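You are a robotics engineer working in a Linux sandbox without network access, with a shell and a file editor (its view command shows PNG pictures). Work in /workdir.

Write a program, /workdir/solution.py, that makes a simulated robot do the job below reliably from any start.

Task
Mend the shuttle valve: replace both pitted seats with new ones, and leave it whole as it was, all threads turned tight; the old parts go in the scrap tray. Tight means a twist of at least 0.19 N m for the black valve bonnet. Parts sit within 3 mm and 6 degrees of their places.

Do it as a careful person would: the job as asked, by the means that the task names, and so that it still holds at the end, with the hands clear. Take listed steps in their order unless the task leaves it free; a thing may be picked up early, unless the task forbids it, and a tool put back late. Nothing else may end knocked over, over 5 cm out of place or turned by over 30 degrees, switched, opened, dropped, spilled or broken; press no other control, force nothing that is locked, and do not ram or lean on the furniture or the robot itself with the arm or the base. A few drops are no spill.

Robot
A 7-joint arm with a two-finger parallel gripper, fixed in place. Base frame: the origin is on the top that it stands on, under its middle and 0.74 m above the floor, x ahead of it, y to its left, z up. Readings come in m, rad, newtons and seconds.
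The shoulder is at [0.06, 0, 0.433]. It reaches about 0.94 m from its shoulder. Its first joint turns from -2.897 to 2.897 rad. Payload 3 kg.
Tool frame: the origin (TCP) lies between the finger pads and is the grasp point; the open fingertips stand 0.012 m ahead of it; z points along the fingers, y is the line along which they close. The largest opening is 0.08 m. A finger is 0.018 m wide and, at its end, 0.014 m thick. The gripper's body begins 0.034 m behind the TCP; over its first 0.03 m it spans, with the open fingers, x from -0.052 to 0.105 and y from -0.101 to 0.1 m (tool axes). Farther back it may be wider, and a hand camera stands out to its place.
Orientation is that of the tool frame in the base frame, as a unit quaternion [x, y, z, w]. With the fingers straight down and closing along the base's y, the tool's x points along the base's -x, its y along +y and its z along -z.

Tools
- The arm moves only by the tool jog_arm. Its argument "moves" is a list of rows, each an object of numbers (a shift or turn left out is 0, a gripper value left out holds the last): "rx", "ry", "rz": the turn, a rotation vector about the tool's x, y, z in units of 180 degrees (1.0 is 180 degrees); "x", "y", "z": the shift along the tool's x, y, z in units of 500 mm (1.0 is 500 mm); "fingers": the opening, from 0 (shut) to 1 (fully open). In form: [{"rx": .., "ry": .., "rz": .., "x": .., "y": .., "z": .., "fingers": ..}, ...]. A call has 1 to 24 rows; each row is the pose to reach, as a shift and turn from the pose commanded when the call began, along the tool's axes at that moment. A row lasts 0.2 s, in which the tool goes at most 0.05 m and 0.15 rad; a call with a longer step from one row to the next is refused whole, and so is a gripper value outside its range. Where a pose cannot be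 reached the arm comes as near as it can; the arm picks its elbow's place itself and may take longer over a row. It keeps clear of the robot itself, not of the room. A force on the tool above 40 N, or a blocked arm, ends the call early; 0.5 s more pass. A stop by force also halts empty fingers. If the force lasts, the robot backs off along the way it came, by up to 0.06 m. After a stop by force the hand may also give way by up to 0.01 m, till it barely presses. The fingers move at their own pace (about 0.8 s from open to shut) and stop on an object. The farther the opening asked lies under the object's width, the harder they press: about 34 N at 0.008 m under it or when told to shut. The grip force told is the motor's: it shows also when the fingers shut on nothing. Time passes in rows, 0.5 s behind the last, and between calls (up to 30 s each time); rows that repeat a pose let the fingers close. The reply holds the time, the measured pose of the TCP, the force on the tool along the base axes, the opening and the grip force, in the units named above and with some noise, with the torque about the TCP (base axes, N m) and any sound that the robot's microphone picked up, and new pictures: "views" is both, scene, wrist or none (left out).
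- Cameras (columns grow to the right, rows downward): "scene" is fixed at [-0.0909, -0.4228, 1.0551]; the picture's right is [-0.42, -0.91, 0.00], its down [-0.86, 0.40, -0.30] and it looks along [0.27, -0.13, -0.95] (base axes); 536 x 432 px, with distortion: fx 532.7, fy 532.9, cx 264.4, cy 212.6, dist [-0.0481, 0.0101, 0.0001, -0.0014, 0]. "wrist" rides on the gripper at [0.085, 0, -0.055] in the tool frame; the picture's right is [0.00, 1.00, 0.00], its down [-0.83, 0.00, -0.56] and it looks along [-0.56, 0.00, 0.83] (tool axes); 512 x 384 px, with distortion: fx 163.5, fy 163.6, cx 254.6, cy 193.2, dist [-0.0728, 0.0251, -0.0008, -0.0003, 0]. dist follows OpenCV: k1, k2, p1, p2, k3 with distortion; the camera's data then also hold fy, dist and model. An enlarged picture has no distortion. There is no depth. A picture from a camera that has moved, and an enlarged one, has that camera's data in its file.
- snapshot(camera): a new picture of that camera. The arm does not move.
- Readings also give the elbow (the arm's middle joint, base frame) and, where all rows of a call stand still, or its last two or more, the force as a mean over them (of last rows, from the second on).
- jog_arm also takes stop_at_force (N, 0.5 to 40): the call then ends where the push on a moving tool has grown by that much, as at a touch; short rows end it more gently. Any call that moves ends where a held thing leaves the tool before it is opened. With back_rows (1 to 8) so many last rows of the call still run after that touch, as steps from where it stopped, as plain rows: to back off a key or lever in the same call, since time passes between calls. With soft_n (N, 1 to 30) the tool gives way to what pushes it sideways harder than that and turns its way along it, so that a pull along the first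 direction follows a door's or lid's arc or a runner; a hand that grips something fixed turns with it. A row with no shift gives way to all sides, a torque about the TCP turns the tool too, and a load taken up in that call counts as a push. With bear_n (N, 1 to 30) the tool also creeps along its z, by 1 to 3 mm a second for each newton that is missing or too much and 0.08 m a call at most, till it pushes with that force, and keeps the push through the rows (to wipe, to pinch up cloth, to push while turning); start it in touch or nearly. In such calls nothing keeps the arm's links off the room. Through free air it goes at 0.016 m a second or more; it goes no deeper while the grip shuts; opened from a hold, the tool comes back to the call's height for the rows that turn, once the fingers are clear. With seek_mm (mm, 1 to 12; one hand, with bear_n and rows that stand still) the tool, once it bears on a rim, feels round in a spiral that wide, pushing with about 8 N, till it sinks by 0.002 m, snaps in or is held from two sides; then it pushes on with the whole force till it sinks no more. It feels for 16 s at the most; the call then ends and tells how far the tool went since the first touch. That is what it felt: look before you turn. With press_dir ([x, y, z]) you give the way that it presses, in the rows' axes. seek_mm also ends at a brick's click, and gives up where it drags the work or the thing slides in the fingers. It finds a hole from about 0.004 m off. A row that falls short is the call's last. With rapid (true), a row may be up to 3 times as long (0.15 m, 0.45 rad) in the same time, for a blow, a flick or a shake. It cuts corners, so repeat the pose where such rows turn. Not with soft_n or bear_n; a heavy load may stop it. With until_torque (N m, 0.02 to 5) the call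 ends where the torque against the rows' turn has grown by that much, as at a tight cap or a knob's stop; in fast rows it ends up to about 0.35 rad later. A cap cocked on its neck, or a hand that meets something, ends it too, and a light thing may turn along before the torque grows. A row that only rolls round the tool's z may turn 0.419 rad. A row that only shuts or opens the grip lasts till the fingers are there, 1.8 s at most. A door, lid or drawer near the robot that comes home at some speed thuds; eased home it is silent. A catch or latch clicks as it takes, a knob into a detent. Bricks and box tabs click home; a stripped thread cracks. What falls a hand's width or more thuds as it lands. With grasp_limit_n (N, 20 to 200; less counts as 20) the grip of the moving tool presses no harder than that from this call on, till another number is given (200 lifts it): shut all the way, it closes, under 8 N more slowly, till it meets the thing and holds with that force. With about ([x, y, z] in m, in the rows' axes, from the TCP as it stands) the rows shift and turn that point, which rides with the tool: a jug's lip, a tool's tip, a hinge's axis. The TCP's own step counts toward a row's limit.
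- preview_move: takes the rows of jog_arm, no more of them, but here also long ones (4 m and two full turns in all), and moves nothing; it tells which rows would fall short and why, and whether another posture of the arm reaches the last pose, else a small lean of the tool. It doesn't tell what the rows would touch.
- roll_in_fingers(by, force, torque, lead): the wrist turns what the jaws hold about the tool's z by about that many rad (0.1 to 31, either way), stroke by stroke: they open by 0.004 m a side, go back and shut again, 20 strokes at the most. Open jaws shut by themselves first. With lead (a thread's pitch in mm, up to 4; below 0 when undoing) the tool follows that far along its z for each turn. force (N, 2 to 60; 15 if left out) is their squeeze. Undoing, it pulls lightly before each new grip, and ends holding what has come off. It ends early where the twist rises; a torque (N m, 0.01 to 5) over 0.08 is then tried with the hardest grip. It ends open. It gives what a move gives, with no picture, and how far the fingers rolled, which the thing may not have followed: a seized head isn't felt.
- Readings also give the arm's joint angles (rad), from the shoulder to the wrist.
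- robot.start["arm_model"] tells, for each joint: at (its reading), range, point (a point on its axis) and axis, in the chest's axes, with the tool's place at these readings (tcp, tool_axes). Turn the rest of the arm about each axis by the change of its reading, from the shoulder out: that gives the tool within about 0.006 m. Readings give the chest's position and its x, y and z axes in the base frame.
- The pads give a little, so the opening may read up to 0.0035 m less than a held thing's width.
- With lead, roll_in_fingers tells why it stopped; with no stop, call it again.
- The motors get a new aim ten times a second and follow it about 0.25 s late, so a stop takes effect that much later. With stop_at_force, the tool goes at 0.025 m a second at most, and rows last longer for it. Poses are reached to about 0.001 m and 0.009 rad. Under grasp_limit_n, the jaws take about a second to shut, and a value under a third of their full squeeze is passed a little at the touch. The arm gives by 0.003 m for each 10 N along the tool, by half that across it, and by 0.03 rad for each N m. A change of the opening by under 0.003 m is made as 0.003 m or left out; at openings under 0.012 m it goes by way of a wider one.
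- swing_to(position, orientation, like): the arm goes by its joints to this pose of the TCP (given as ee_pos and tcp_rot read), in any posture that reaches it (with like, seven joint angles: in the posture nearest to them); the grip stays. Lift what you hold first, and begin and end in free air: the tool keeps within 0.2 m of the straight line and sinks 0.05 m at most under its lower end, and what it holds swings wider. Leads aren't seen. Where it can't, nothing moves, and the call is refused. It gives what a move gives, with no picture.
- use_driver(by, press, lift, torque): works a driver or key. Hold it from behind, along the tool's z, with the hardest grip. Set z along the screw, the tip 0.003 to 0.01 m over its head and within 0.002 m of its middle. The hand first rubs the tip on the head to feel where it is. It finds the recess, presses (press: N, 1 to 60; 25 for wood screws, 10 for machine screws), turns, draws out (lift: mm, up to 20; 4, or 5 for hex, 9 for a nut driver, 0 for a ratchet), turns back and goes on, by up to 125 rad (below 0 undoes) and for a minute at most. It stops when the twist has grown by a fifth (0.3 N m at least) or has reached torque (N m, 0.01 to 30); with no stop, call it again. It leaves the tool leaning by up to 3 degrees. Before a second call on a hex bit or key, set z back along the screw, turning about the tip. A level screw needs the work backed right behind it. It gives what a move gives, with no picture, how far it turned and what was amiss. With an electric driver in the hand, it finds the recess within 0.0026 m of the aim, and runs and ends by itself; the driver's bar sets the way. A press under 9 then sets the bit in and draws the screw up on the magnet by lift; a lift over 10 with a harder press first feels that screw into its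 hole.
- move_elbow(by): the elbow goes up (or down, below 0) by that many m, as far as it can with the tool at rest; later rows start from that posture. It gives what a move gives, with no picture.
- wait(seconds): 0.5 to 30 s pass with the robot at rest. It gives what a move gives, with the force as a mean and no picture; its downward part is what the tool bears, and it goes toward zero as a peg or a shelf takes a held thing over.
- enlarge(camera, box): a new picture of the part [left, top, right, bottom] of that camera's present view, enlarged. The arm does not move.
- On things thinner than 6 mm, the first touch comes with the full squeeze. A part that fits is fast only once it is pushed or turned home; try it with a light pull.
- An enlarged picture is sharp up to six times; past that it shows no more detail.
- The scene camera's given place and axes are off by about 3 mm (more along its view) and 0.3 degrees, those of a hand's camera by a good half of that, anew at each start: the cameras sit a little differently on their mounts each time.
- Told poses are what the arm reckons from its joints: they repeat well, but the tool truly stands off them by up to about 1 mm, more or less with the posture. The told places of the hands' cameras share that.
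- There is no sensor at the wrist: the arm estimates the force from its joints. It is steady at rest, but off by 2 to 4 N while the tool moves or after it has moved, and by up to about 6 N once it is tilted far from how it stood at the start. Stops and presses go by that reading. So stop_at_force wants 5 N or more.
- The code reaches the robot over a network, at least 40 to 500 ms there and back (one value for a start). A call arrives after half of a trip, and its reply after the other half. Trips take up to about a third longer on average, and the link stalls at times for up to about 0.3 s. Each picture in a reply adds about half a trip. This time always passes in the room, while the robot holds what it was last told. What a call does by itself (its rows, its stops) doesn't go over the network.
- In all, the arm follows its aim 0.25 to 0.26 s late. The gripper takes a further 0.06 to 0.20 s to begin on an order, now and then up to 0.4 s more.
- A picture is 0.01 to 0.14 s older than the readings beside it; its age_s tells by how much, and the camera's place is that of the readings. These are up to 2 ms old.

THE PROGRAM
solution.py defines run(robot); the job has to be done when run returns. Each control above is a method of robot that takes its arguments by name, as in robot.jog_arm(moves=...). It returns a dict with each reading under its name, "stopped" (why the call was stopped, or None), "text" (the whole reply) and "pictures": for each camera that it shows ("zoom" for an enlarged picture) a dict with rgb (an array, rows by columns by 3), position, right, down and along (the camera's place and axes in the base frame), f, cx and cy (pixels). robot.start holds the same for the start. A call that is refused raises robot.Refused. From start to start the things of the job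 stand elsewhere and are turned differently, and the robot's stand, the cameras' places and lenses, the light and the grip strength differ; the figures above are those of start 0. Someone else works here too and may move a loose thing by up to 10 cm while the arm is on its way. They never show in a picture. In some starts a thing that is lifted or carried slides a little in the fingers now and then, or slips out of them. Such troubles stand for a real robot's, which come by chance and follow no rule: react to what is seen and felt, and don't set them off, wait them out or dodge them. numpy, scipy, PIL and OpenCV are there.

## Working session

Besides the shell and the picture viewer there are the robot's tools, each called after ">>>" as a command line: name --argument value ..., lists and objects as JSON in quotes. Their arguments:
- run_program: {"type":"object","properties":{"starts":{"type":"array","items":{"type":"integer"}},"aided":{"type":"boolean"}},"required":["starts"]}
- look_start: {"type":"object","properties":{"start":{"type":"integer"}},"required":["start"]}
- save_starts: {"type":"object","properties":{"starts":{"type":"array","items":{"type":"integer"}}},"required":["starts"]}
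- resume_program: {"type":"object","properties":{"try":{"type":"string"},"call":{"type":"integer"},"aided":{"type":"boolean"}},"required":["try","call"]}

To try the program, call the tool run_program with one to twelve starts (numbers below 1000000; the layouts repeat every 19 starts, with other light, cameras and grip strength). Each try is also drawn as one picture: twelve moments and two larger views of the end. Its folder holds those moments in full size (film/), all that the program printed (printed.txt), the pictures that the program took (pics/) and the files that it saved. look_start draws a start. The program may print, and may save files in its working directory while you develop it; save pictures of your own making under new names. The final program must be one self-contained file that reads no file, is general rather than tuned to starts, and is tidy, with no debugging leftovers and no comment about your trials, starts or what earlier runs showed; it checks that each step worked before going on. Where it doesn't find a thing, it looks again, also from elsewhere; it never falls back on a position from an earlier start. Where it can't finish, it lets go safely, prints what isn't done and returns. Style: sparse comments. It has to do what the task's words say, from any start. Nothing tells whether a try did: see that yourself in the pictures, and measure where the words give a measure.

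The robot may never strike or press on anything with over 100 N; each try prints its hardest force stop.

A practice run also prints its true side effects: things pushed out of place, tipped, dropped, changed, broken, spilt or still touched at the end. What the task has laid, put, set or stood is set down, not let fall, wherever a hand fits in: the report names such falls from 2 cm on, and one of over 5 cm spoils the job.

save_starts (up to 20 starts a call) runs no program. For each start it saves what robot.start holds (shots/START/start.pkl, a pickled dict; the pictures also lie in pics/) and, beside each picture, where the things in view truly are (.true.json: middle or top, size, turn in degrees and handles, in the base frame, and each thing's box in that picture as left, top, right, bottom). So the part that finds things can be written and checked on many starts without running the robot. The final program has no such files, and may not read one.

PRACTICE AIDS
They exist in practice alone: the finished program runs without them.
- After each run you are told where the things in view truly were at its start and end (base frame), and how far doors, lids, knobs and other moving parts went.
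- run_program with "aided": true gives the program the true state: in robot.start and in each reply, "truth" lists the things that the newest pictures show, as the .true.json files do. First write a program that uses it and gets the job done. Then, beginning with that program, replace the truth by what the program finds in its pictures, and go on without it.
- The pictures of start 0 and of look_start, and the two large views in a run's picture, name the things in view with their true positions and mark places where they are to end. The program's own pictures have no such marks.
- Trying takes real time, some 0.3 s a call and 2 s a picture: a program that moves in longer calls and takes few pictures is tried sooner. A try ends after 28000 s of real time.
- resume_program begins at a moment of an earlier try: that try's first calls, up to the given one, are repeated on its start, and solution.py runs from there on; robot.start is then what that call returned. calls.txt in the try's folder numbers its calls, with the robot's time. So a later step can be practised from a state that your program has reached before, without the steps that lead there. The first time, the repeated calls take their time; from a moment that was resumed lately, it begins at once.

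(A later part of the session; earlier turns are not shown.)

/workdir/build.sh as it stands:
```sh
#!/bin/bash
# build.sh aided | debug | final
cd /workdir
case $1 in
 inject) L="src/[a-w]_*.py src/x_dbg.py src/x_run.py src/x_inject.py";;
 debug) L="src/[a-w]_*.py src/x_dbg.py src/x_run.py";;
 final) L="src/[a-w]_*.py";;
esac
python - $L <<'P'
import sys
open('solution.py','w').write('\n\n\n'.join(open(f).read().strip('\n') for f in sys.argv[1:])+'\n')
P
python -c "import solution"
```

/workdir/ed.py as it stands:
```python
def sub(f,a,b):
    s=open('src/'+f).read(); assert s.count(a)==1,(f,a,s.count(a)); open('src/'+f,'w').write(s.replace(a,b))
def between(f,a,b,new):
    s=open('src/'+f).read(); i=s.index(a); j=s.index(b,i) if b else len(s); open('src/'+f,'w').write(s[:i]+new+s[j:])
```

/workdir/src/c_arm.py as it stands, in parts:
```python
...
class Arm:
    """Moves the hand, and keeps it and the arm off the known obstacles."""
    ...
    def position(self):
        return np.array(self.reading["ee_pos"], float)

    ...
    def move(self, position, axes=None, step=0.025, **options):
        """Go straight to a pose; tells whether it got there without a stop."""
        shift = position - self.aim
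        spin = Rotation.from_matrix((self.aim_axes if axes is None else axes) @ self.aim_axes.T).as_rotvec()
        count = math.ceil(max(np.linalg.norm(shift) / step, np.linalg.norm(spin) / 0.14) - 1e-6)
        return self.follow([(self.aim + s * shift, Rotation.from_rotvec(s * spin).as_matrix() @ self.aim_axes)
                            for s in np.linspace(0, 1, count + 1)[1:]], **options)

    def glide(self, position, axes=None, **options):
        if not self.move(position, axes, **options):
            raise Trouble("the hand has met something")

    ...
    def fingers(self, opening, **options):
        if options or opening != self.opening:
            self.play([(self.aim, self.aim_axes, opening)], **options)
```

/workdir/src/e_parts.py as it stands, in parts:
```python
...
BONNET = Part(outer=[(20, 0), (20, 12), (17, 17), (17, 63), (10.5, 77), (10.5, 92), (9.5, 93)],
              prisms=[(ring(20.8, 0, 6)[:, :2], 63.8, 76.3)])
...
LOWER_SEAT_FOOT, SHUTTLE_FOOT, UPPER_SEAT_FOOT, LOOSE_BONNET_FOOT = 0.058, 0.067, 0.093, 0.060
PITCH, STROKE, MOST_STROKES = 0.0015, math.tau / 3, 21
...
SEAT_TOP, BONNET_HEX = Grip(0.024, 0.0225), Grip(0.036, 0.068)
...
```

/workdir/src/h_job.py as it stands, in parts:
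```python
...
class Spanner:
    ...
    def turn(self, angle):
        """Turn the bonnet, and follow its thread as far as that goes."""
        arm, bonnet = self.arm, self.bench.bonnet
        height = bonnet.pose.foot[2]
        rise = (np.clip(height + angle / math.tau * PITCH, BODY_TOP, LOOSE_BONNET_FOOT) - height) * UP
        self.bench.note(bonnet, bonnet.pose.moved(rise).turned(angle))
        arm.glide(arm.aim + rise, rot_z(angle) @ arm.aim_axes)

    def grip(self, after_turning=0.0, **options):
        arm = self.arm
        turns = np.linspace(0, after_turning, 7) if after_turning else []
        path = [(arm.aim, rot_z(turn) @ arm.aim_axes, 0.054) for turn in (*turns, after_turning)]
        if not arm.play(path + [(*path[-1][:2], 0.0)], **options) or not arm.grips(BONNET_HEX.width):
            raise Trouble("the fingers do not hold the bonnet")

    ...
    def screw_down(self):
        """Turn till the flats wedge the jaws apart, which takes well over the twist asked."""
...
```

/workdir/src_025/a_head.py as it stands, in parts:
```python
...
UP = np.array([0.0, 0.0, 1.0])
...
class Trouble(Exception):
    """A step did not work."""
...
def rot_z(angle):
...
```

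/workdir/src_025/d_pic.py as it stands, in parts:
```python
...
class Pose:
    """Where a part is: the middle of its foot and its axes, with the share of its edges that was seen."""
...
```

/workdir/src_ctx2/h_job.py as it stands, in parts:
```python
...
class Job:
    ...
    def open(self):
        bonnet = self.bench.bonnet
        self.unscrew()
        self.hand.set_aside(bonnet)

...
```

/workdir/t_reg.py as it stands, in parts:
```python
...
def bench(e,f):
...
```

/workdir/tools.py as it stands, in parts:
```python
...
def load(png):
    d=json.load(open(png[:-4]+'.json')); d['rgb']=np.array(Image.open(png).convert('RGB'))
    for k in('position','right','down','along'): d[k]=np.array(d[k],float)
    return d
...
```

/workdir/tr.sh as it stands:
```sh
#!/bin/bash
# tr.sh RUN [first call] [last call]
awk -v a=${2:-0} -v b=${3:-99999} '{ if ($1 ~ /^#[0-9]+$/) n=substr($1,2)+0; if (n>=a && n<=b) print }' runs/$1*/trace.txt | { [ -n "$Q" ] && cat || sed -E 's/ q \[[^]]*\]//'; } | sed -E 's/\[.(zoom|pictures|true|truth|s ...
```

>>> run_program --starts '[95,96,97,98,99,100,101,102,103,104]' --aided true

```text
start 95: the program ran to its end; ended at 740 s after 397 calls; force stops 0; side effects: none; picture: runs/030_start95/film.png
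truly, at the start (base frame, m): new seat middle [0.02, -0.413, 0.011], turned -48.0 degrees; new seat middle [0.147, -0.275, 0.011], turned 82.0 degrees; black valve bonnet middle [0.145, -0.69, 0.099], turned -90.0 degrees; red bonnet cap middle [0.145, -0.69, 0.139], turned -90.0 degrees; scrap tray top [0.287, -0.236, 0.004], turned -125.0 degrees; shuttle valve leaflet middle [0.489, -0.419, 0.133], turned -90.0 degrees; scrap tray middle [0.287, -0.236, 0.014], turned -125.0 degrees
truly, at the end (base frame, m): black valve bonnet middle [0.145, -0.69, 0.099], turned -100.0 degrees; red bonnet cap middle [0.145, -0.69, 0.139], turned -100.0 degrees; pitted seat middle [0.292, -0.254, 0.015], turned -75.0 degrees; pitted seat middle [0.26, -0.275, 0.015], turned -52.0 degrees; scrap tray top [0.287, -0.236, 0.004], turned -125.0 degrees; scrap tray middle [0.287, -0.236, 0.014], turned -125.0 degrees; shuttle valve leaflet middle [0.489, -0.419, 0.133], turned -90.0 degrees
!! insert shuttle a part slipped out of the fingers # 155
found shuttle [136.0, -477.0, 10.0] tilt 90 # 165
The valve is mended.

start 96: the program ran to its end; ended at 606 s after 366 calls; force stops 0; side effects: none; picture: runs/030_start96/film.png
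truly, at the start (base frame, m): new seat middle [0.326, 0.539, 0.011], turned -98.0 degrees; new seat middle [0.287, 0.302, 0.011], turned 118.0 degrees; black valve bonnet middle [0.255, 0.69, 0.099], turned 90.0 degrees; red bonnet cap middle [0.255, 0.69, 0.139], turned 90.0 degrees; scrap tray top [0.272, 0.19, 0.004], turned 22.0 degrees; scrap tray middle [0.272, 0.19, 0.014], turned 22.0 degrees
truly, at the end (base frame, m): black valve bonnet middle [0.255, 0.69, 0.099], turned -170.0 degrees; red bonnet cap middle [0.255, 0.69, 0.139], turned -170.0 degrees; pitted seat middle [0.306, 0.173, 0.015], turned 131.0 degrees; pitted seat middle [0.317, 0.207, 0.015], turned -19.0 degrees; scrap tray top [0.272, 0.19, 0.004], turned 22.0 degrees; scrap tray middle [0.272, 0.19, 0.014], turned 22.0 degrees
!! insert new upper seat a part slipped out of the fingers # 218
found new upper seat [305.0, 602.0, 12.0] tilt 90 # 227
The valve is mended.

start 97: the program ran to its end; ended at 691 s after 372 calls; force stops 0; side effects: none; picture: runs/030_start97/film.png
truly, at the start (base frame, m): new seat middle [0.631, 0.073, 0.011], turned 37.0 degrees; new seat middle [0.427, 0.103, 0.011], turned 108.0 degrees; black valve bonnet middle [0.64, 0.195, 0.099], turned 0.0 degrees; red bonnet cap middle [0.64, 0.195, 0.139], turned 0.0 degrees; scrap tray top [0.156, 0.278, 0.004], turned -118.0 degrees
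truly, at the end (base frame, m): black valve bonnet middle [0.64, 0.195, 0.099], turned 100.0 degrees; red bonnet cap middle [0.64, 0.195, 0.139], turned 100.0 degrees; pitted seat middle [0.157, 0.279, 0.015], turned -136.0 degrees; pitted seat middle [0.172, 0.308, 0.016], turned 32.0 degrees; scrap tray top [0.156, 0.278, 0.004], turned -118.0 degrees; scrap tray middle [0.156, 0.278, 0.014], turned -118.0 degrees
found new upper seat [428.0, 103.0, 11.0] tilt 0 # 63
!! discard old upper seat a part slipped out of the fingers # 126
found old upper seat [281.0, 459.0, 12.0] tilt 90 # 135
The valve is mended.

start 98: the program ran to its end; ended at 717 s after 440 calls; force stops 0; side effects: none; picture: runs/030_start98/film.png
truly, at the start (base frame, m): new seat middle [0.165, -0.337, 0.011], turned 86.0 degrees; new seat middle [0.179, -0.421, 0.011], turned 98.0 degrees; black valve bonnet middle [0.145, -0.69, 0.099], turned -90.0 degrees; red bonnet cap middle [0.145, -0.69, 0.139], turned -90.0 degrees; scrap tray top [0.002, -0.33, 0.004], turned -62.0 degrees; scrap tray middle [0.002, -0.33, 0.014], turned -62.0 degrees; shuttle valve leaflet middle [0.389, -0.593, 0.133], turned -83.0 degrees
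truly, at the end (base frame, m): black valve bonnet middle [0.145, -0.69, 0.099], turned 140.0 degrees; red bonnet cap middle [0.145, -0.69, 0.139], turned 140.0 degrees; pitted seat middle [-0.022, -0.343, 0.015], turned -133.0 degrees; pitted seat middle [0.018, -0.36, 0.015], turned -93.0 degrees; scrap tray top [0.002, -0.33, 0.004], turned -62.0 degrees; scrap tray middle [0.002, -0.33, 0.014], turned -62.0 degrees; shuttle valve leaflet middle [0.389, -0.593, 0.133], turned -83.0 degrees
!! pick old upper seat a part slipped out of the fingers # 113
found old upper seat [145.0, -690.0, 103.0] tilt 0 # 125
!! pick new lower seat a part slipped out of the fingers # 218
found new lower seat [174.0, -336.0, 11.0] tilt 0 # 228
!! pick new lower seat a part slipped out of the fingers # 243
found new lower seat [118.0, -360.0, 11.0] tilt 0 # 268
The valve is mended.

start 99: the program ran to its end; ended at 576 s after 330 calls; force stops 1, the hardest at 40 N; side effects: none; picture: runs/030_start99/film.png
truly, at the start (base frame, m): new seat middle [0.59, 0.411, 0.011], turned -178.0 degrees; new seat middle [0.435, 0.241, 0.011], turned 9.0 degrees; black valve bonnet middle [0.31, 0.255, 0.099], turned 180.0 degrees; red bonnet cap middle [0.31, 0.255, 0.139], turned 180.0 degrees; scrap tray top [0.862, 0.18, 0.004], turned -15.0 degrees; shuttle valve leaflet middle [0.453, -0.015, 0.133], turned 169.0 degrees
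truly, at the end (base frame, m): black valve bonnet middle [0.31, 0.255, 0.099], turned -50.0 degrees; red bonnet cap middle [0.31, 0.255, 0.139], turned -50.0 degrees; pitted seat middle [0.83, 0.158, 0.015], turned -124.0 degrees; pitted seat middle [0.813, 0.193, 0.015], turned 26.0 degrees; scrap tray top [0.862, 0.18, 0.004], turned -15.0 degrees; scrap tray middle [0.862, 0.18, 0.014], turned -15.0 degrees; shuttle valve leaflet middle [0.453, -0.015, 0.133], turned 169.0 degrees
!! insert shuttle a part slipped out of the fingers # 121
found shuttle [574.0, 287.0, 10.0] tilt 90 # 130
The valve is mended.

start 100: the program ran to its end; ended at 639 s after 334 calls; force stops 0; side effects: none; picture: runs/030_start100/film.png
truly, at the start (base frame, m): new seat middle [0.17, 0.615, 0.011], turned 39.0 degrees; new seat middle [0.316, 0.658, 0.011], turned 33.0 degrees; black valve bonnet middle [0.195, 0.36, 0.099], turned -90.0 degrees; red bonnet cap middle [0.195, 0.36, 0.139], turned -90.0 degrees; scrap tray top [0.33, 0.545, 0.004], turned -85.0 degrees
truly, at the end (base frame, m): black valve bonnet middle [0.195, 0.36, 0.099], turned -90.0 degrees; red bonnet cap middle [0.195, 0.36, 0.139], turned -90.0 degrees; pitted seat middle [0.329, 0.568, 0.015], turned -126.0 degrees; pitted seat middle [0.335, 0.496, 0.015], turned -104.0 degrees; scrap tray top [0.33, 0.545, 0.004], turned -85.0 degrees; scrap tray middle [0.33, 0.545, 0.014], turned -85.0 degrees; shuttle valve leaflet middle [0.575, 0.539, 0.133], turned -83.0 degrees
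The valve is mended.

start 101: the program ran to its end; ended at 624 s after 383 calls; force stops 0; side effects: none; picture: runs/030_start101/film.png
truly, at the start (base frame, m): new seat middle [0.663, 0.446, 0.011], turned -9.0 degrees; new seat middle [0.637, 0.522, 0.011], turned -95.0 degrees; black valve bonnet middle [0.392, 0.117, 0.099], turned -135.0 degrees; red bonnet cap middle [0.392, 0.117, 0.139], turned -135.0 degrees; scrap tray top [0.844, 0.347, 0.004], turned -138.0 degrees
truly, at the end (base frame, m): pitted seat middle [0.844, 0.301, 0.015], turned -17.0 degrees; pitted seat middle [0.812, 0.314, 0.015], turned -16.0 degrees; scrap tray top [0.845, 0.34, 0.004], turned -137.0 degrees; scrap tray middle [0.845, 0.34, 0.014], turned -137.0 degrees; shuttle valve leaflet middle [0.843, 0.036, 0.133], turned -124.0 degrees
found new upper seat [637.0, 521.0, 11.0] tilt 0 # 72
The valve is mended.

start 102: the program ran to its end; ended at 557 s after 342 calls; force stops 0; side effects: none; picture: runs/030_start102/film.png
truly, at the start (base frame, m): new seat middle [0.526, 0.077, 0.011], turned 111.0 degrees; new seat middle [0.349, 0.264, 0.011], turned -167.0 degrees; black valve bonnet middle [0.392, 0.117, 0.099], turned -135.0 degrees; red bonnet cap middle [0.392, 0.117, 0.139], turned -135.0 degrees; scrap tray top [0.806, 0.404, 0.004], turned 80.0 degrees
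truly, at the end (base frame, m): black valve bonnet middle [0.392, 0.117, 0.099], turned -120.0 degrees; red bonnet cap middle [0.392, 0.117, 0.139], turned -120.0 degrees; pitted seat middle [0.807, 0.423, 0.015], turned -43.0 degrees; pitted seat middle [0.781, 0.381, 0.015], turned -90.0 degrees; scrap tray top [0.806, 0.404, 0.004], turned 80.0 degrees; scrap tray middle [0.806, 0.404, 0.014], turned 80.0 degrees; shuttle valve leaflet middle [0.815, 0.098, 0.133], turned -130.0 degrees
The valve is mended.

start 103: the program ran to its end; ended at 547 s after 329 calls; force stops 0; side effects: none; picture: runs/030_start103/film.png
truly, at the start (base frame, m): new seat middle [0.689, 0.447, 0.011], turned 85.0 degrees; new seat middle [0.433, 0.234, 0.011], turned 147.0 degrees; black valve bonnet middle [0.31, 0.255, 0.099], turned 180.0 degrees; red bonnet cap middle [0.31, 0.255, 0.139], turned 180.0 degrees; scrap tray top [0.764, 0.176, 0.004], turned -174.0 degrees
truly, at the end (base frame, m): black valve bonnet middle [0.31, 0.255, 0.099], turned -50.0 degrees; red bonnet cap middle [0.31, 0.255, 0.139], turned -50.0 degrees; pitted seat middle [0.74, 0.173, 0.015], turned 166.0 degrees; pitted seat middle [0.743, 0.145, 0.015], turned 146.0 degrees; scrap tray top [0.764, 0.176, 0.004], turned -174.0 degrees; scrap tray middle [0.764, 0.176, 0.014], turned -174.0 degrees; shuttle valve leaflet middle [0.508, -0.133, 0.133], turned 173.0 degrees
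The valve is mended.

start 104: the program ran to its end; ended at 300 s after 144 calls; force stops 5, the hardest at 40 N; side effects: none; picture: runs/030_start104/film.png
truly, at the start (base frame, m): new seat middle [0.381, 0.327, 0.011], turned -176.0 degrees; new seat middle [0.682, 0.424, 0.011], turned -125.0 degrees; black valve bonnet middle [0.392, 0.117, 0.099], turned -135.0 degrees; red bonnet cap middle [0.392, 0.117, 0.139], turned -135.0 degrees; scrap tray top [0.825, 0.298, 0.004], turned -143.0 degrees; shuttle valve leaflet middle [0.653, -0.063, 0.133], turned -132.0 degrees
truly, at the end (base frame, m): new seat middle [0.381, 0.327, 0.011], turned -176.0 degrees; new seat middle [0.682, 0.424, 0.011], turned -125.0 degrees; black valve bonnet middle [0.392, 0.117, 0.105], turned -12.0 degrees; red bonnet cap middle [0.392, 0.117, 0.145], turned -12.0 degrees; scrap tray top [0.825, 0.298, 0.004], turned -143.0 degrees; shuttle valve leaflet middle [0.653, -0.063, 0.133], turned -132.0 degrees
found bonnet [393.0, 117.0, 105.0] tilt 0 # 84
!! unscrew the hand has met something # 94
!! unscrew the hand has met something # 110
!! unscrew the hand has met something # 126
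!! unscrew the hand has met something # 142
Not done, from taking the bonnet off on: the hand has met something.
```

```bash
cd /workdir && W=175 ./tr.sh 030_start104 36 96 | grep -v "ANY" | sed -E 's/jog_a//' | head -75
```

```text
 #36 swing [0.3918,0.1146,0.2068] F [1.3,0.5,2.7] g 0.056  
 #37 wait [0.3919,0.1149,0.2071] F [1.1,0.2,2.6] g 0.056  
 match BONNET sup 0.62 foot [392.4,116.7,54.0] d [0.3,1.5,0.1] tilt 0.0 yaw -135.2 g/b 1.02 
 #39  [0.3922,0.116,0.1722] F [-0.6,-1.3,1.6] g 0.056  
 match BONNET sup 0.60 foot [392.3,116.8,53.9] d [-0.0,0.1,-0.1] tilt 0.0 yaw -135.3 g/b 1.02 
 #41  [0.392,0.1159,0.1723] F [-0.6,-1.3,1.1] g 0.056  
 #42  [0.3923,0.1167,0.122] F [-1.0,0.9,1.2] g 0.056  
== unscrew
 #43  [0.3923,0.1168,0.1221] F [-0.7,0.9,1.4] g 0.0358  
 #44  [0.3929,0.1161,0.1225] F [0.5,-0.6,2.6] g 0.0358  
 #45  [0.3919,0.1167,0.1222] F [0.1,0.3,2.4] g 0.0358  
 #46  [0.3927,0.116,0.1228] F [0.8,-3.7,2.7] g 0.0358  
 #47  [0.3922,0.1166,0.1229] F [-0.1,0.0,1.4] g 0.036  
 #48  [0.3925,0.1163,0.1234] F [1.4,0.5,0.6] g 0.0358  
 #49  [0.3919,0.1166,0.1233] F [0.5,0.0,3.0] g 0.0358  
 #50  [0.3927,0.1161,0.1239] F [0.9,-3.6,3.5] g 0.0358  
 #51  [0.3922,0.1167,0.1239] F [0.7,1.0,3.2] g 0.0358  
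 #52  [0.3926,0.1163,0.1243] F [1.5,0.3,2.5] g 0.0358  
 #53  [0.3927,0.1167,0.125] F [-0.1,0.8,0.3] g 0.0358  
 #54  [0.3926,0.1167,0.1255] F [3.0,-1.9,2.1] g 0.0358  
 #55  [0.3915,0.1169,0.1249] F [-2.9,-2.3,2.9] g 0.0358  
 #56  [0.393,0.1156,0.1253] F [0.4,-2.4,3.7] g 0.0358  
 #57  [0.392,0.1168,0.1255] F [-1.0,-1.3,2.2] g 0.0358  
 #58  [0.3927,0.116,0.1259] F [1.1,-2.9,3.5] g 0.0358  
 #59  [0.3924,0.1166,0.1259] F [0.7,-0.1,0.8] g 0.0358  
 #60  [0.3927,0.1163,0.1264] F [1.0,-0.6,1.6] g 0.0358  
 #61  [0.3923,0.1164,0.1267] F [0.2,-0.1,1.9] g 0.0358  
 #62  [0.3926,0.1161,0.1272] F [1.9,-0.4,2.7] g 0.0358  
 #63  [0.3924,0.1164,0.127] F [-0.4,-1.3,1.3] g 0.0358  
 #64  [0.3925,0.1163,0.1276] F [0.8,0.4,1.9] g 0.0358  
 #65  [0.3923,0.1165,0.1273] F [-0.2,-0.7,2.4] g 0.0358  
 #66  [0.3925,0.1164,0.1278] F [-1.2,1.3,2.8] g 0.0358  
 #67  [0.3923,0.1165,0.128] F [0.1,-0.9,1.5] g 0.0358  
 #68  [0.3926,0.1166,0.128] F [0.7,0.4,1.3] g 0.0358  
 #69  [0.3922,0.1165,0.1314] F [-0.1,0.1,-2.8] g 0.0358  
 #70  [0.3924,0.1166,0.1475] F [-0.9,-0.6,4.9] g 0.0358  
 #71  [0.3926,0.1168,0.1495] F [0.5,-0.1,8.3] g 0.0202 stopped in row 2: the force on the tool passed its limit at  
 #72 wait [0.3926,0.1168,0.1495] F [0.7,0.3,7.6] g 0.02  
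== withdraw
 #73  [0.3925,0.1168,0.1494] F [1.6,0.6,2.8] g 0.0339  
 #74  [0.3926,0.1166,0.1995] F [1.4,-1.0,2.3] g 0.0339  
== doubt 
 #75  [0.3926,0.1166,0.1994] F [1.6,-0.8,2.2] g 0.0798  
== search bonnet
 #76 swing [0.4378,0.1319,0.3403] F [-1.3,0.2,3.0] g 0.0798  
 #77 wait [0.4378,0.1319,0.3401] F [-1.3,0.0,2.9] g 0.0798  
 match BONNET sup 0.47 foot [395.4,114.8,20.0] d [-0.5,0.7,-0.0] tilt 0.0 yaw 47.7 g/b 1.07 
 match BONNET sup 0.19 foot [382.5,286.2,0.0] d [-1.3,0.5,0.0] tilt 0.0 yaw 33.4 g/b 1.03 
 match BONNET sup 0.69 foot [392.5,115.3,55.3] d [-0.1,0.8,-0.0] tilt 0.0 yaw 43.4 g/b 1.04 
== inspect bonnet 
 #82 swing [0.392,0.1155,0.228] F [-1.2,-1.3,3.2] g 0.0798  
 #83 wait [0.3921,0.1155,0.2281] F [-1.2,-1.1,2.7] g 0.0798  
 match BONNET sup 0.61 foot [392.8,116.6,58.9] d [-0.4,-0.0,0.1] tilt 0.0 yaw 44.6 g/b 1.03 
== reach 
 #85  [0.3921,0.1155,0.228] F [-1.3,-1.4,3.0] g 0.0558  
 #86 swing [0.3927,0.1163,0.2117] F [-0.5,-0.8,3.0] g 0.0558  
 #87 wait [0.3926,0.1162,0.2119] F [-0.8,-0.7,2.9] g 0.0558  
 match BONNET sup 0.61 foot [392.7,116.5,59.1] d [-0.1,-0.1,0.1] tilt 0.0 yaw 44.6 g/b 1.02 
 #89  [0.3923,0.1163,0.1775] F [-1.6,-0.8,4.1] g 0.0558  
 match BONNET sup 0.59 foot [393.0,116.7,59.2] d [0.2,0.2,0.2] tilt 0.0 yaw 44.8 g/b 1.02 
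 #91  [0.3924,0.1163,0.1775] F [-1.4,-0.3,3.8] g 0.0558  
 #92  [0.393,0.1163,0.1272] F [0.1,-0.6,3.2] g 0.0558  
== unscrew
 #93  [0.3931,0.1163,0.1273] F [0.1,-0.9,3.5] g 0.0358  
 #94  [0.3922,0.116,0.1283] F [1.0,0.7,1.5] g 0.0405 stopped in row 12: the force on the tool passed its limit at 
!! unscrew the hand has met something
== withdraw
 #95  [0.3922,0.116,0.1282] F [0.5,0.8,1.5] g 0.0546  
 #96  [0.3923,0.1158,0.1999] F [-1.0,0.5,2.3] g 0.0546  
== doubt 
```

```bash
cd /workdir && grep -n "40 N\|force on the tool r\|above" runs/030_start99*/trace.txt | head -3 | cut -c1-300; grep -v "changed by as much" runs/030_start99*/trace.txt | grep -B6 -A3 "stopped" | sed -E 's/ q \[[^]]*\]//' | cut -c1-200 | head -40
```

```text
  #115 jog_a t 226.3 [0.3094, 0.2556, 0.1062] F [0.5, -0.8, -1.1] Mz -0.03 g 0.0089  
  #116 jog_a t 227.6 [0.3093, 0.2558, 0.1207] F [1.6, -1.0, -5.5] Mz -0.05 g 0.0089  
  #117 jog_a t 229.6 [0.3095, 0.2553, 0.1965] F [2.3, 0.1, -4.3] Mz -0.17 g 0.0089  
== insert shuttle 
  #118 swing t 231.6 [0.4883, 0.2656, 0.1492] F [0.6, 0.3, -3.0] Mz 0.02 g 0.0089  
  #119 wait t 232.7 [0.4878, 0.2655, 0.1495] F [0.6, 0.2, -2.7] Mz 0.02 g 0.0089  
  #120 jog_a t 233.9 [0.488, 0.2657, 0.0861] F [2.3, -0.5, -2.4] Mz -0.06 g 0.0 stopped in row 3: the held thing left the tool; the commande 
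  #121 wait t 235.1 [0.4878, 0.2657, 0.0863] F [2.0, 0.2, -2.7] Mz -0.05 g 0.0  
!! insert a part slipped out of the fingers
== withdraw
--
== lower  
  #251 jog_a t 415.8 [0.3098, 0.2542, 0.1921] F [2.7, -1.4, -4.9] Mz -0.01 g 0.036  
  #252 jog_a t 421.3 [0.3098, 0.255, 0.1451] F [1.6, -0.3, -3.3] Mz 0.01 g 0.036  
  #253 jog_a t 423.1 [0.3097, 0.2549, 0.1335] F [1.1, -1.1, -4.4] Mz -0.05 g 0.036  
  #254 jog_a t 424.5 [0.3099, 0.2553, 0.1299] F [0.4, -0.4, -5.1] Mz -0.09 g 0.036  
== let_go bonnet 
  #255 jog_a t 425.5 [0.3094, 0.2558, 0.1285] F [2.1, -1.2, -1.7] Mz -0.14 g 0.0389 stopped in row 1: the force on the tool passed its limit at  
  #256 jog_a t 427.1 [0.3093, 0.2551, 0.1882] F [2.4, -0.9, -3.5] Mz -0.33 g 0.0499  
     match BONNET sup 0.63 foot [309.4, 255.7, 60.0] d [-0.2, 0.7, -0.0] tilt 0.0 yaw -50.1 g/b 0.95 
  #258 jog_a t 429.3 [0.3093, 0.2554, 0.2437] F [0.4, -0.6, -3.6] Mz -0.05 g 0.0499  
```

```bash
cd /workdir && grep -E "#(71|94|110|126|142) " runs/030_start104*/trace.txt | cut -c1-330; python - <<'E'
import pickle,glob
L=pickle.load(open(glob.glob('runs/030_start104*/log.pkl')[0],'rb'))
for e in L:
    for t in e['truth'] or []:
        if 'valve bonnet' in t['name'] and e['n']>35: print(e['n'],t.get('centre'),t.get('yaw'),{k:v for k,v in t.items() if k not in('name','centre','yaw','box','size')},end=' | ')
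E
```

```text
  #71 jog_a t 162.8 [0.3926, 0.1168, 0.1495] F [0.5, -0.1, 8.3] Mz 0.03 g 0.0202 q [-0.22, 0.22, 0.41, 2.81, -0.58, 0.16, -1.07] stopped in row 2: the force on the tool passed its limit at  
  #94 jog_a t 205.1 [0.3922, 0.116, 0.1283] F [1.0, 0.7, 1.5] Mz 0.07 g 0.0405 q [0.04, 0.29, 0.15, 2.8, -0.55, 0.07, -0.42] stopped in row 12: the force on the tool passed its limit at 
  #110 jog_a t 235.6 [0.3925, 0.1165, 0.1283] F [-0.3, 1.2, 1.3] Mz 0.02 g 0.0413 q [-0.02, 0.29, 0.19, 2.78, -0.67, 0.09, -0.62] stopped in row 14: the force on the tool passed its limit at 
  #126 jog_a t 266.4 [0.3928, 0.117, 0.1288] F [-0.6, -0.1, 1.9] Mz 0.14 g 0.041 q [0.04, 0.28, 0.16, 2.79, -0.56, 0.09, -0.47] stopped in row 12: the force on the tool passed its limit at 
  #142 jog_a t 295.2 [0.3928, 0.1164, 0.1277] F [0.3, -0.1, 0.4] Mz 0.04 g 0.0394 q [0.28, 0.28, 0.02, 2.82, -0.15, 0.04, 0.44] stopped in row 4: the force on the tool passed its limit at  
```

```bash
cd /workdir && cp solution.py /tmp/sol_debug.py && cat src/a_head.py src/b_kin.py src/c_arm.py > solution.py && cat >> solution.py <<'E'

def run(robot):
    st=dict(robot.start); 
    class K:
        def __init__(s,*a): pass
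    global Kinematics; Kinematics=K
    arm=Arm(robot); arm.opening=0.0
    def show(w): r=arm.reading; print(w,np.round(arm.position*1e3,1).tolist(),r['force'],r['finger_gap'],(r['stopped'] or '')[:50])
    show('start'); rest=arm.aim
    def pull():
        for d in (0.002,0.004):
            arm.move(rest+d*UP,step=0.001); show('pull')
        arm.move(rest,step=0.002); show('back')
    pull()
    arm.move(rest,rot_z(-1.0)@arm.aim_axes); show('in')
    arm.move(rest,rot_z(0.5)@arm.aim_axes); show('out.5'); pull()
    arm.move(rest,rot_z(0.5)@arm.aim_axes); show('out1'); pull()
    arm.move(rest,rot_z(0.3)@arm.aim_axes); show('out1.3'); pull()
E
```

```text
(no output)
```

>>> resume_program --try "030_start104" --call 93 --aided true

```text
start 104: the program ran to its end; ended at 222 s after 16 calls; force stops 1, the hardest at 40 N; side effects: sv bonnet is still touched; picture: runs/031_start104/film.png
truly, at the start (base frame, m): new seat middle [0.381, 0.327, 0.011], turned -176.0 degrees; new seat middle [0.682, 0.424, 0.011], turned -125.0 degrees; black valve bonnet middle [0.392, 0.117, 0.099], turned -135.0 degrees; red bonnet cap middle [0.392, 0.117, 0.139], turned -135.0 degrees; scrap tray top [0.825, 0.298, 0.004], turned -143.0 degrees; shuttle valve leaflet middle [0.653, -0.063, 0.133], turned -132.0 degrees
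truly, at the end (base frame, m): new seat middle [0.381, 0.327, 0.011], turned -176.0 degrees; new seat middle [0.682, 0.424, 0.011], turned -125.0 degrees; black valve bonnet middle [0.392, 0.116, 0.105], turned 2.0 degrees; red bonnet cap middle [0.392, 0.116, 0.145], turned 2.0 degrees; scrap tray top [0.825, 0.298, 0.004], turned -143.0 degrees; shuttle valve leaflet middle [0.653, -0.063, 0.133], turned -132.0 degrees
start [393.1, 116.1, 127.7] [0.1, -0.9, 3.5] 0.0358 
pull [393.1, 116.1, 127.7] [1.2, -0.4, -2.5] 0.0358 
pull [393.4, 116.3, 130.4] [0.7, 0.0, -0.9] 0.0358 
back [393.1, 116.3, 127.5] [0.4, 0.3, -1.2] 0.0358 
in [392.7, 115.9, 127.3] [0.9, -2.8, 3.3] 0.0358 
out.5 [393.0, 116.1, 127.4] [0.6, -1.1, 2.4] 0.0358 
pull [393.0, 116.1, 127.4] [1.5, -0.5, -3.8] 0.0358 
pull [393.0, 116.1, 127.4] [2.7, -0.7, -10.9] 0.0358 
back [393.0, 116.1, 127.4] [-0.5, -1.6, 0.6] 0.0358 
out1 [393.3, 116.6, 127.5] [0.3, 0.3, 2.3] 0.0358 
pull [392.8, 116.2, 128.6] [-0.7, -0.7, -1.5] 0.0358 
pull [393.2, 116.4, 130.1] [-0.3, -0.8, -2.3] 0.0358 
back [392.8, 116.3, 127.7] [1.0, -0.8, 0.0] 0.0358 
out1.3 [393.0, 116.2, 127.4] [-1.0, -0.7, 2.5] 0.0358 
pull [392.9, 116.1, 128.6] [-1.2, -2.2, -0.8] 0.0358 
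pull [392.9, 116.4, 129.9] [-0.7, -2.1, -0.9] 0.0358 
back [392.9, 116.4, 127.2] [-0.6, -1.0, 3.6] 0.0358
```

```bash
cd /workdir && python - <<'E'
from ed import *
h='h_job.py'
between(h,'    def unscrew(self','    def screw_down(','''    def comes_off(self):
        """Try the bonnet with a light pull."""
        arm = self.arm
        rest, height = arm.aim, arm.position[2]
        if arm.move(rest + 0.005 * UP, step=0.001) and arm.position[2] > height + 0.002:
            return True
        arm.glide(rest)
        return False

    def unscrew(self):
        """Turn the bonnet till it comes away; gives its pose in the fingers."""
        arm, bonnet = self.arm, self.bench.bonnet
        self.grip()
        free = bonnet.pose.foot[2] > LOOSE_BONNET_FOOT - 0.003 and self.comes_off()
        for stroke in range(MOST_STROKES):
            if free:
                return Pose(BONNET, arm.position - BONNET_HEX.height * UP, rot_z(arm.yaw))
            if stroke:
                self.grip(-STROKE)
            loose = bonnet.pose.foot[2] > LOOSE_BONNET_FOOT - 0.0008
            self.turn(STROKE)
            free = loose and self.comes_off()
        raise Trouble("the bonnet does not come off")

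''')
E
./build.sh debug
```

```text
(no output)
```

>>> run_program --starts '[104,105,106,107,108,109,110,111,112,113]' --aided true

```text
start 104: the program ran to its end; ended at 712 s after 408 calls; force stops 0; side effects: none; picture: runs/032_start104/film.png
truly, at the start (base frame, m): new seat middle [0.381, 0.327, 0.011], turned -176.0 degrees; new seat middle [0.682, 0.424, 0.011], turned -125.0 degrees; black valve bonnet middle [0.392, 0.117, 0.099], turned -135.0 degrees; red bonnet cap middle [0.392, 0.117, 0.139], turned -135.0 degrees; scrap tray top [0.825, 0.298, 0.004], turned -143.0 degrees; shuttle valve leaflet middle [0.653, -0.063, 0.133], turned -132.0 degrees
truly, at the end (base frame, m): black valve bonnet middle [0.392, 0.117, 0.099], turned 0.0 degrees; red bonnet cap middle [0.392, 0.117, 0.139], turned 0.0 degrees; pitted seat middle [0.821, 0.269, 0.015], turned -46.0 degrees; pitted seat middle [0.784, 0.265, 0.015], turned 72.0 degrees; scrap tray top [0.825, 0.298, 0.004], turned -143.0 degrees; scrap tray middle [0.825, 0.298, 0.014], turned -143.0 degrees; shuttle valve leaflet middle [0.653, -0.063, 0.133], turned -132.0 degrees
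!! pick new lower seat a part slipped out of the fingers # 170
found new lower seat [374.0, 351.0, 11.0] tilt 0 # 179
!! pick new lower seat a part slipped out of the fingers # 191
found new lower seat [370.0, 369.0, 12.0] tilt 90 # 218
!! set_aside new lower seat a part slipped out of the fingers # 231
found new lower seat [372.0, 326.0, 11.0] tilt 0 # 241
The valve is mended.

start 105: the program ran to its end; ended at 793 s after 379 calls; force stops 0; side effects: none; picture: runs/032_start105/film.png
truly, at the start (base frame, m): new seat middle [0.269, -0.248, 0.011], turned 151.0 degrees; new seat middle [0.049, -0.535, 0.011], turned -91.0 degrees; black valve bonnet middle [0.145, -0.69, 0.099], turned -90.0 degrees; red bonnet cap middle [0.145, -0.69, 0.139], turned -90.0 degrees; scrap tray top [0.014, -0.369, 0.004], turned -48.0 degrees
truly, at the end (base frame, m): black valve bonnet middle [0.145, -0.69, 0.099], turned 29.0 degrees; red bonnet cap middle [0.145, -0.69, 0.139], turned 29.0 degrees; pitted seat middle [0.005, -0.36, 0.015], turned -89.0 degrees; pitted seat middle [0.019, -0.397, 0.015], turned -108.0 degrees; scrap tray top [0.014, -0.369, 0.004], turned -48.0 degrees; scrap tray middle [0.014, -0.369, 0.014], turned -48.0 degrees
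found bonnet [146.0, -690.0, 106.0] tilt 0 # 83
The valve is mended.

start 106: the program ran to its end; ended at 819 s after 417 calls; force stops 0; side effects: none; picture: runs/032_start106/film.png
truly, at the start (base frame, m): new seat middle [0.221, 0.702, 0.011], turned -95.0 degrees; new seat middle [0.252, 0.52, 0.011], turned -175.0 degrees; black valve bonnet middle [0.145, 0.31, 0.099], turned -90.0 degrees; red bonnet cap middle [0.145, 0.31, 0.139], turned -90.0 degrees; scrap tray top [0.014, 0.585, 0.004], turned 177.0 degrees; shuttle valve leaflet middle [0.406, 0.563, 0.133], turned -94.0 degrees; scrap tray middle [0.014, 0.585, 0.014], turned 177.0 degrees
truly, at the end (base frame, m): black valve bonnet middle [0.145, 0.31, 0.099], turned 60.0 degrees; red bonnet cap middle [0.145, 0.31, 0.139], turned 60.0 degrees; pitted seat middle [0.05, 0.583, 0.015], turned -163.0 degrees; pitted seat middle [-0.011, 0.588, 0.015], turned -93.0 degrees; scrap tray top [0.014, 0.585, 0.004], turned 177.0 degrees; scrap tray middle [0.014, 0.585, 0.014], turned 177.0 degrees; shuttle valve leaflet middle [0.407, 0.564, 0.133], turned -93.0 degrees
!! insert new lower seat a part slipped out of the fingers # 175
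found new lower seat [223.0, 305.0, 12.0] tilt 90 # 185
The valve is mended.

start 107: the program ran to its end; ended at 785 s after 398 calls; force stops 0; side effects: none; picture: runs/032_start107/film.png
truly, at the start (base frame, m): new seat middle [0.086, -0.573, 0.011], turned 55.0 degrees; new seat middle [0.19, -0.36, 0.011], turned -102.0 degrees; black valve bonnet middle [0.145, -0.69, 0.099], turned -90.0 degrees; red bonnet cap middle [0.145, -0.69, 0.139], turned -90.0 degrees; scrap tray top [0.273, -0.154, 0.004], turned -74.0 degrees; shuttle valve leaflet middle [0.402, -0.585, 0.133], turned -69.0 degrees; scrap tray middle [0.273, -0.154, 0.014], turned -74.0 degrees
truly, at the end (base frame, m): black valve bonnet middle [0.145, -0.69, 0.099], turned 20.0 degrees; red bonnet cap middle [0.145, -0.69, 0.139], turned 20.0 degrees; pitted seat middle [0.307, -0.171, 0.015], turned -3.0 degrees; pitted seat middle [0.286, -0.201, 0.015], turned -3.0 degrees; scrap tray top [0.273, -0.154, 0.004], turned -74.0 degrees; scrap tray middle [0.273, -0.154, 0.014], turned -74.0 degrees; shuttle valve leaflet middle [0.402, -0.585, 0.133], turned -69.0 degrees
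found new lower seat [70.0, -630.0, 11.0] tilt 0 # 199
The valve is mended.

start 108: the program ran to its end; ended at 623 s after 348 calls; force stops 0; side effects: none; picture: runs/032_start108/film.png
truly, at the start (base frame, m): new seat middle [0.323, -0.552, 0.011], turned 151.0 degrees; new seat middle [0.323, -0.366, 0.011], turned 147.0 degrees; black valve bonnet middle [0.152, -0.286, 0.099], turned 135.0 degrees; red bonnet cap middle [0.152, -0.286, 0.139], turned 135.0 degrees; scrap tray top [0.4, -0.725, 0.004], turned 159.0 degrees; shuttle valve leaflet middle [0.0, -0.58, 0.133], turned 154.0 degrees
truly, at the end (base frame, m): black valve bonnet middle [0.152, -0.286, 0.099], turned 160.0 degrees; red bonnet cap middle [0.152, -0.286, 0.139], turned 160.0 degrees; pitted seat middle [0.378, -0.716, 0.015], turned -128.0 degrees; pitted seat middle [0.388, -0.69, 0.015], turned 104.0 degrees; scrap tray top [0.4, -0.725, 0.004], turned 159.0 degrees; scrap tray middle [0.4, -0.725, 0.014], turned 159.0 degrees; shuttle valve leaflet middle [0.0, -0.58, 0.133], turned 154.0 degrees
The valve is mended.

start 109: the program ran to its end; ended at 517 s after 319 calls; force stops 0; side effects: none; picture: runs/032_start109/film.png
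truly, at the start (base frame, m): new seat middle [0.184, -0.65, 0.011], turned 109.0 degrees; new seat middle [0.042, -0.531, 0.011], turned -123.0 degrees; black valve bonnet middle [0.308, -0.668, 0.099], turned -45.0 degrees; red bonnet cap middle [0.308, -0.668, 0.139], turned -45.0 degrees; scrap tray top [0.219, -0.418, 0.004], turned 83.0 degrees; scrap tray middle [0.219, -0.418, 0.014], turned 83.0 degrees
truly, at the end (base frame, m): black valve bonnet middle [0.308, -0.668, 0.099], turned -60.0 degrees; red bonnet cap middle [0.308, -0.668, 0.139], turned -60.0 degrees; pitted seat middle [0.221, -0.395, 0.015], turned -93.0 degrees; pitted seat middle [0.215, -0.443, 0.015], turned -52.0 degrees; scrap tray top [0.219, -0.418, 0.004], turned 83.0 degrees; scrap tray middle [0.219, -0.418, 0.014], turned 83.0 degrees; shuttle valve leaflet middle [0.497, -0.287, 0.133], turned -52.0 degrees
The valve is mended.

start 110: the program ran to its end; ended at 697 s after 364 calls; force stops 0; side effects: none; picture: runs/032_start110/film.png
truly, at the start (base frame, m): new seat middle [0.295, 0.168, 0.011], turned -159.0 degrees; new seat middle [0.273, 0.227, 0.011], turned 29.0 degrees; black valve bonnet middle [0.527, 0.449, 0.099], turned 45.0 degrees; red bonnet cap middle [0.527, 0.449, 0.139], turned 45.0 degrees; scrap tray top [0.501, 0.192, 0.004], turned 111.0 degrees; shuttle valve leaflet middle [0.204, 0.533, 0.133], turned 53.0 degrees
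truly, at the end (base frame, m): black valve bonnet middle [0.527, 0.449, 0.099], turned 150.0 degrees; red bonnet cap middle [0.527, 0.449, 0.139], turned 150.0 degrees; pitted seat middle [0.494, 0.214, 0.015], turned 27.0 degrees; pitted seat middle [0.519, 0.147, 0.015], turned 17.0 degrees; scrap tray top [0.501, 0.192, 0.004], turned 111.0 degrees; scrap tray middle [0.501, 0.192, 0.014], turned 111.0 degrees
found new upper seat [273.0, 227.0, 11.0] tilt 0 # 63
The valve is mended.

start 111: the program ran to its end; ended at 625 s after 339 calls; force stops 0; side effects: none; picture: runs/032_start111/film.png
truly, at the start (base frame, m): new seat middle [0.125, 0.788, 0.011], turned -47.0 degrees; new seat middle [0.18, 0.487, 0.011], turned -22.0 degrees; black valve bonnet middle [0.145, 0.36, 0.099], turned -90.0 degrees; red bonnet cap middle [0.145, 0.36, 0.139], turned -90.0 degrees; scrap tray top [0.298, 0.634, 0.004], turned -174.0 degrees; shuttle valve leaflet middle [0.57, 0.492, 0.133], turned -93.0 degrees
truly, at the end (base frame, m): black valve bonnet middle [0.145, 0.36, 0.099], turned 30.0 degrees; red bonnet cap middle [0.145, 0.36, 0.139], turned 30.0 degrees; pitted seat middle [0.289, 0.605, 0.015], turned -154.0 degrees; pitted seat middle [0.275, 0.633, 0.015], turned -114.0 degrees; scrap tray top [0.298, 0.634, 0.004], turned -174.0 degrees; scrap tray middle [0.298, 0.634, 0.014], turned -174.0 degrees; shuttle valve leaflet middle [0.57, 0.492, 0.133], turned -93.0 degrees
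The valve is mended.

start 112: the program ran to its end; ended at 664 s after 348 calls; force stops 0; side effects: none; picture: runs/032_start112/film.png
truly, at the start (base frame, m): new seat middle [0.182, -0.468, 0.011], turned -46.0 degrees; new seat middle [0.109, -0.263, 0.011], turned -24.0 degrees; black valve bonnet middle [0.145, -0.69, 0.099], turned -90.0 degrees; red bonnet cap middle [0.145, -0.69, 0.139], turned -90.0 degrees; scrap tray top [0.21, -0.304, 0.004], turned -89.0 degrees; shuttle valve leaflet middle [0.462, -0.601, 0.133], turned -87.0 degrees; scrap tray middle [0.21, -0.304, 0.014], turned -89.0 degrees
truly, at the end (base frame, m): black valve bonnet middle [0.145, -0.69, 0.099], turned -100.0 degrees; red bonnet cap middle [0.145, -0.69, 0.139], turned -100.0 degrees; pitted seat middle [0.239, -0.329, 0.015], turned -69.0 degrees; pitted seat middle [0.21, -0.329, 0.015], turned -78.0 degrees; scrap tray top [0.21, -0.304, 0.004], turned -89.0 degrees; scrap tray middle [0.21, -0.304, 0.014], turned -89.0 degrees; shuttle valve leaflet middle [0.462, -0.601, 0.133], turned -87.0 degrees
The valve is mended.

start 113: the program ran to its end; ended at 624 s after 333 calls; force stops 0; side effects: none; picture: runs/032_start113/film.png
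truly, at the start (base frame, m): new seat middle [0.4, 0.52, 0.011], turned 31.0 degrees; new seat middle [0.197, 0.761, 0.011], turned 106.0 degrees; black valve bonnet middle [0.195, 0.36, 0.099], turned -90.0 degrees; red bonnet cap middle [0.195, 0.36, 0.139], turned -90.0 degrees; scrap tray top [0.058, 0.604, 0.004], turned 139.0 degrees; scrap tray middle [0.058, 0.604, 0.014], turned 139.0 degrees
truly, at the end (base frame, m): black valve bonnet middle [0.195, 0.36, 0.099], turned 40.0 degrees; red bonnet cap middle [0.195, 0.36, 0.139], turned 40.0 degrees; pitted seat middle [0.087, 0.581, 0.015], turned -142.0 degrees; pitted seat middle [0.041, 0.62, 0.015], turned -61.0 degrees; scrap tray top [0.058, 0.604, 0.004], turned 139.0 degrees; scrap tray middle [0.058, 0.604, 0.014], turned 139.0 degrees
The valve is mended.
```

```bash
cd /workdir && python - <<'E'
import pickle,glob
L=pickle.load(open(glob.glob('runs/032_start106*/log.pkl')[0],'rb')); last=None
for e in L:
    for t in e['truth'] or []:
        if 'leaflet' in t['name']:
            k=(t.get('centre'),t.get('yaw'))
            if k!=last: print('\n',k,end=' '); last=k
            print(e['n'],end=' ')
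E
echo; grep -n "leaflet" runs/032_start106*/trace.txt; W=130 ./tr.sh 032_start105 66 76 | grep -v match
```

```text
 ([0.406, 0.563, 0.133], -94.0) 3 4 10 11 12 19 20 23 26 27 30 37 39 76 77 83 90 92 100 101 107 115 117 126 127 133 140 142 151 152 158 163 165 
 ([0.407, 0.564, 0.133], -93.0) 180 181 185 190 192 201 202 208 214 216 226 227 233 240 242 254 255 266 273 275 288 289 295 301 303 315 316 323 328 330 340 341 348 354 356 400 405 408 
8:   leaflet 0.41 [0.312 0.568 0.   ] 267
 #66 jog_a [0.1462,-0.69,0.1276] F [0.4,1.8,-0.1] g 0.0359  
 #67 jog_a [0.1458,-0.6901,0.1283] F [0.0,-0.7,0.2] g 0.0359  
 #68 jog_a [0.146,-0.6898,0.1284] F [-0.9,2.0,0.5] g 0.0359  
 #69 jog_a [0.1457,-0.6896,0.1319] F [0.5,-0.9,-4.0] g 0.0359  
 #70 jog_a [0.1455,-0.6899,0.149] F [-0.2,-0.4,-1.0] g 0.0205 stopped in row 1: the held thing left the tool; the commande 
 #71 wait [0.1455,-0.6899,0.149] F [0.1,-0.9,-1.0] g 0.0205  
== withdraw
 #72 jog_a [0.1455,-0.6899,0.149] F [0.0,-0.9,-1.1] g 0.0345  
 #73 jog_a [0.1455,-0.6895,0.2] F [-0.1,-2.2,-0.2] g 0.0345  
== doubt 
 #74 jog_a [0.1456,-0.6895,0.1999] F [-0.1,-2.0,-0.2] g 0.08  
== search bonnet
 #75 swing [0.1374,-0.615,0.3405] F [0.3,-0.7,-0.2] g 0.08  
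 #76 wait [0.1372,-0.615,0.3403] F [0.2,-0.8,-0.2] g 0.08  
== inspect bonnet 
```

```bash
cd /workdir && Q=1 W=230 ./tr.sh 032_start106 164 180 | grep -v "match" | cut -c1-210
```

```text
 #164 jog_a [0.2523,0.5192,0.0518] F [0.3,0.6,-0.7] g 0.0437 q [1.44,0.78,-0.18,2.08,0.41,0.32,0.92]  
 #166 jog_a [0.2524,0.5194,0.0417] F [0.7,-0.4,-1.0] g 0.0437 q [1.44,0.81,-0.17,2.06,0.41,0.31,0.92]  
 #167 jog_a [0.2524,0.5199,0.0229] F [2.7,1.2,-1.9] g 0.0437 q [1.42,0.86,-0.15,2.03,0.42,0.28,0.92]  
 #168 jog_a [0.2524,0.5199,0.023] F [2.8,1.1,-1.7] g 0.0229 q [1.42,0.86,-0.15,2.03,0.42,0.28,0.92]  
 #169 jog_a [0.2521,0.5201,0.0373] F [-1.6,0.1,-2.6] g 0.0229 q [1.43,0.82,-0.16,2.05,0.41,0.3,0.92]  
 #170 jog_a [0.2519,0.5197,0.1325] F [0.2,0.8,-2.0] g 0.0229 q [1.51,0.58,-0.26,2.16,0.34,0.44,0.98]  
== insert new lower seat 
 #171 swing [0.2604,0.5434,0.5306] F [-2.1,1.6,-2.0] g 0.0229 q [1.22,0.05,-0.0,1.75,-0.0,1.34,0.98]  
 #172 swing [0.3105,0.4333,0.2718] F [-0.2,-0.1,-2.2] g 0.0229 q [0.5,0.19,0.62,2.31,-0.54,0.84,-0.66]  
 REFUSED swing_to it found no way there; nothing moved
 #173 jog_a [0.2719,0.3859,0.2109] F [-0.1,1.8,-0.9] g 0.0229 q [0.42,0.2,0.67,2.52,-0.66,0.63,-1.31]  
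 #174 jog_a [0.2569,0.3741,0.1995] F [-0.1,0.1,0.0] g 0.0 q [0.39,0.2,0.7,2.57,-0.67,0.58,-1.5] stopped in row 7: the held thing left the tool; the commande ['heard: thud']
 #175 wait [0.2567,0.374,0.1994] F [-0.4,0.2,-0.1] g 0.0 q [0.39,0.2,0.7,2.57,-0.67,0.58,-1.5]  
!! insert a part slipped out of the fingers
== withdraw
 #176 jog_a [0.2567,0.374,0.1995] F [-0.4,0.2,-0.1] g 0.0 q [0.39,0.2,0.7,2.57,-0.67,0.58,-1.5]  
== doubt 
 #177 jog_a [0.2568,0.374,0.2005] F [-0.7,-1.4,-1.0] g 0.0801 q [0.39,0.19,0.7,2.57,-0.67,0.58,-1.5]  
== search new lower seat
 #178 swing [0.2587,0.3719,0.3401] F [0.2,1.3,-2.6] g 0.0801 q [0.87,0.01,0.21,2.26,-0.0,1.32,0.0]  
 #179 wait [0.2589,0.3719,0.34] F [0.2,1.3,-2.6] g 0.0801 q [0.87,0.01,0.21,2.26,-0.0,1.32,0.0]  
== inspect new lower seat 
```

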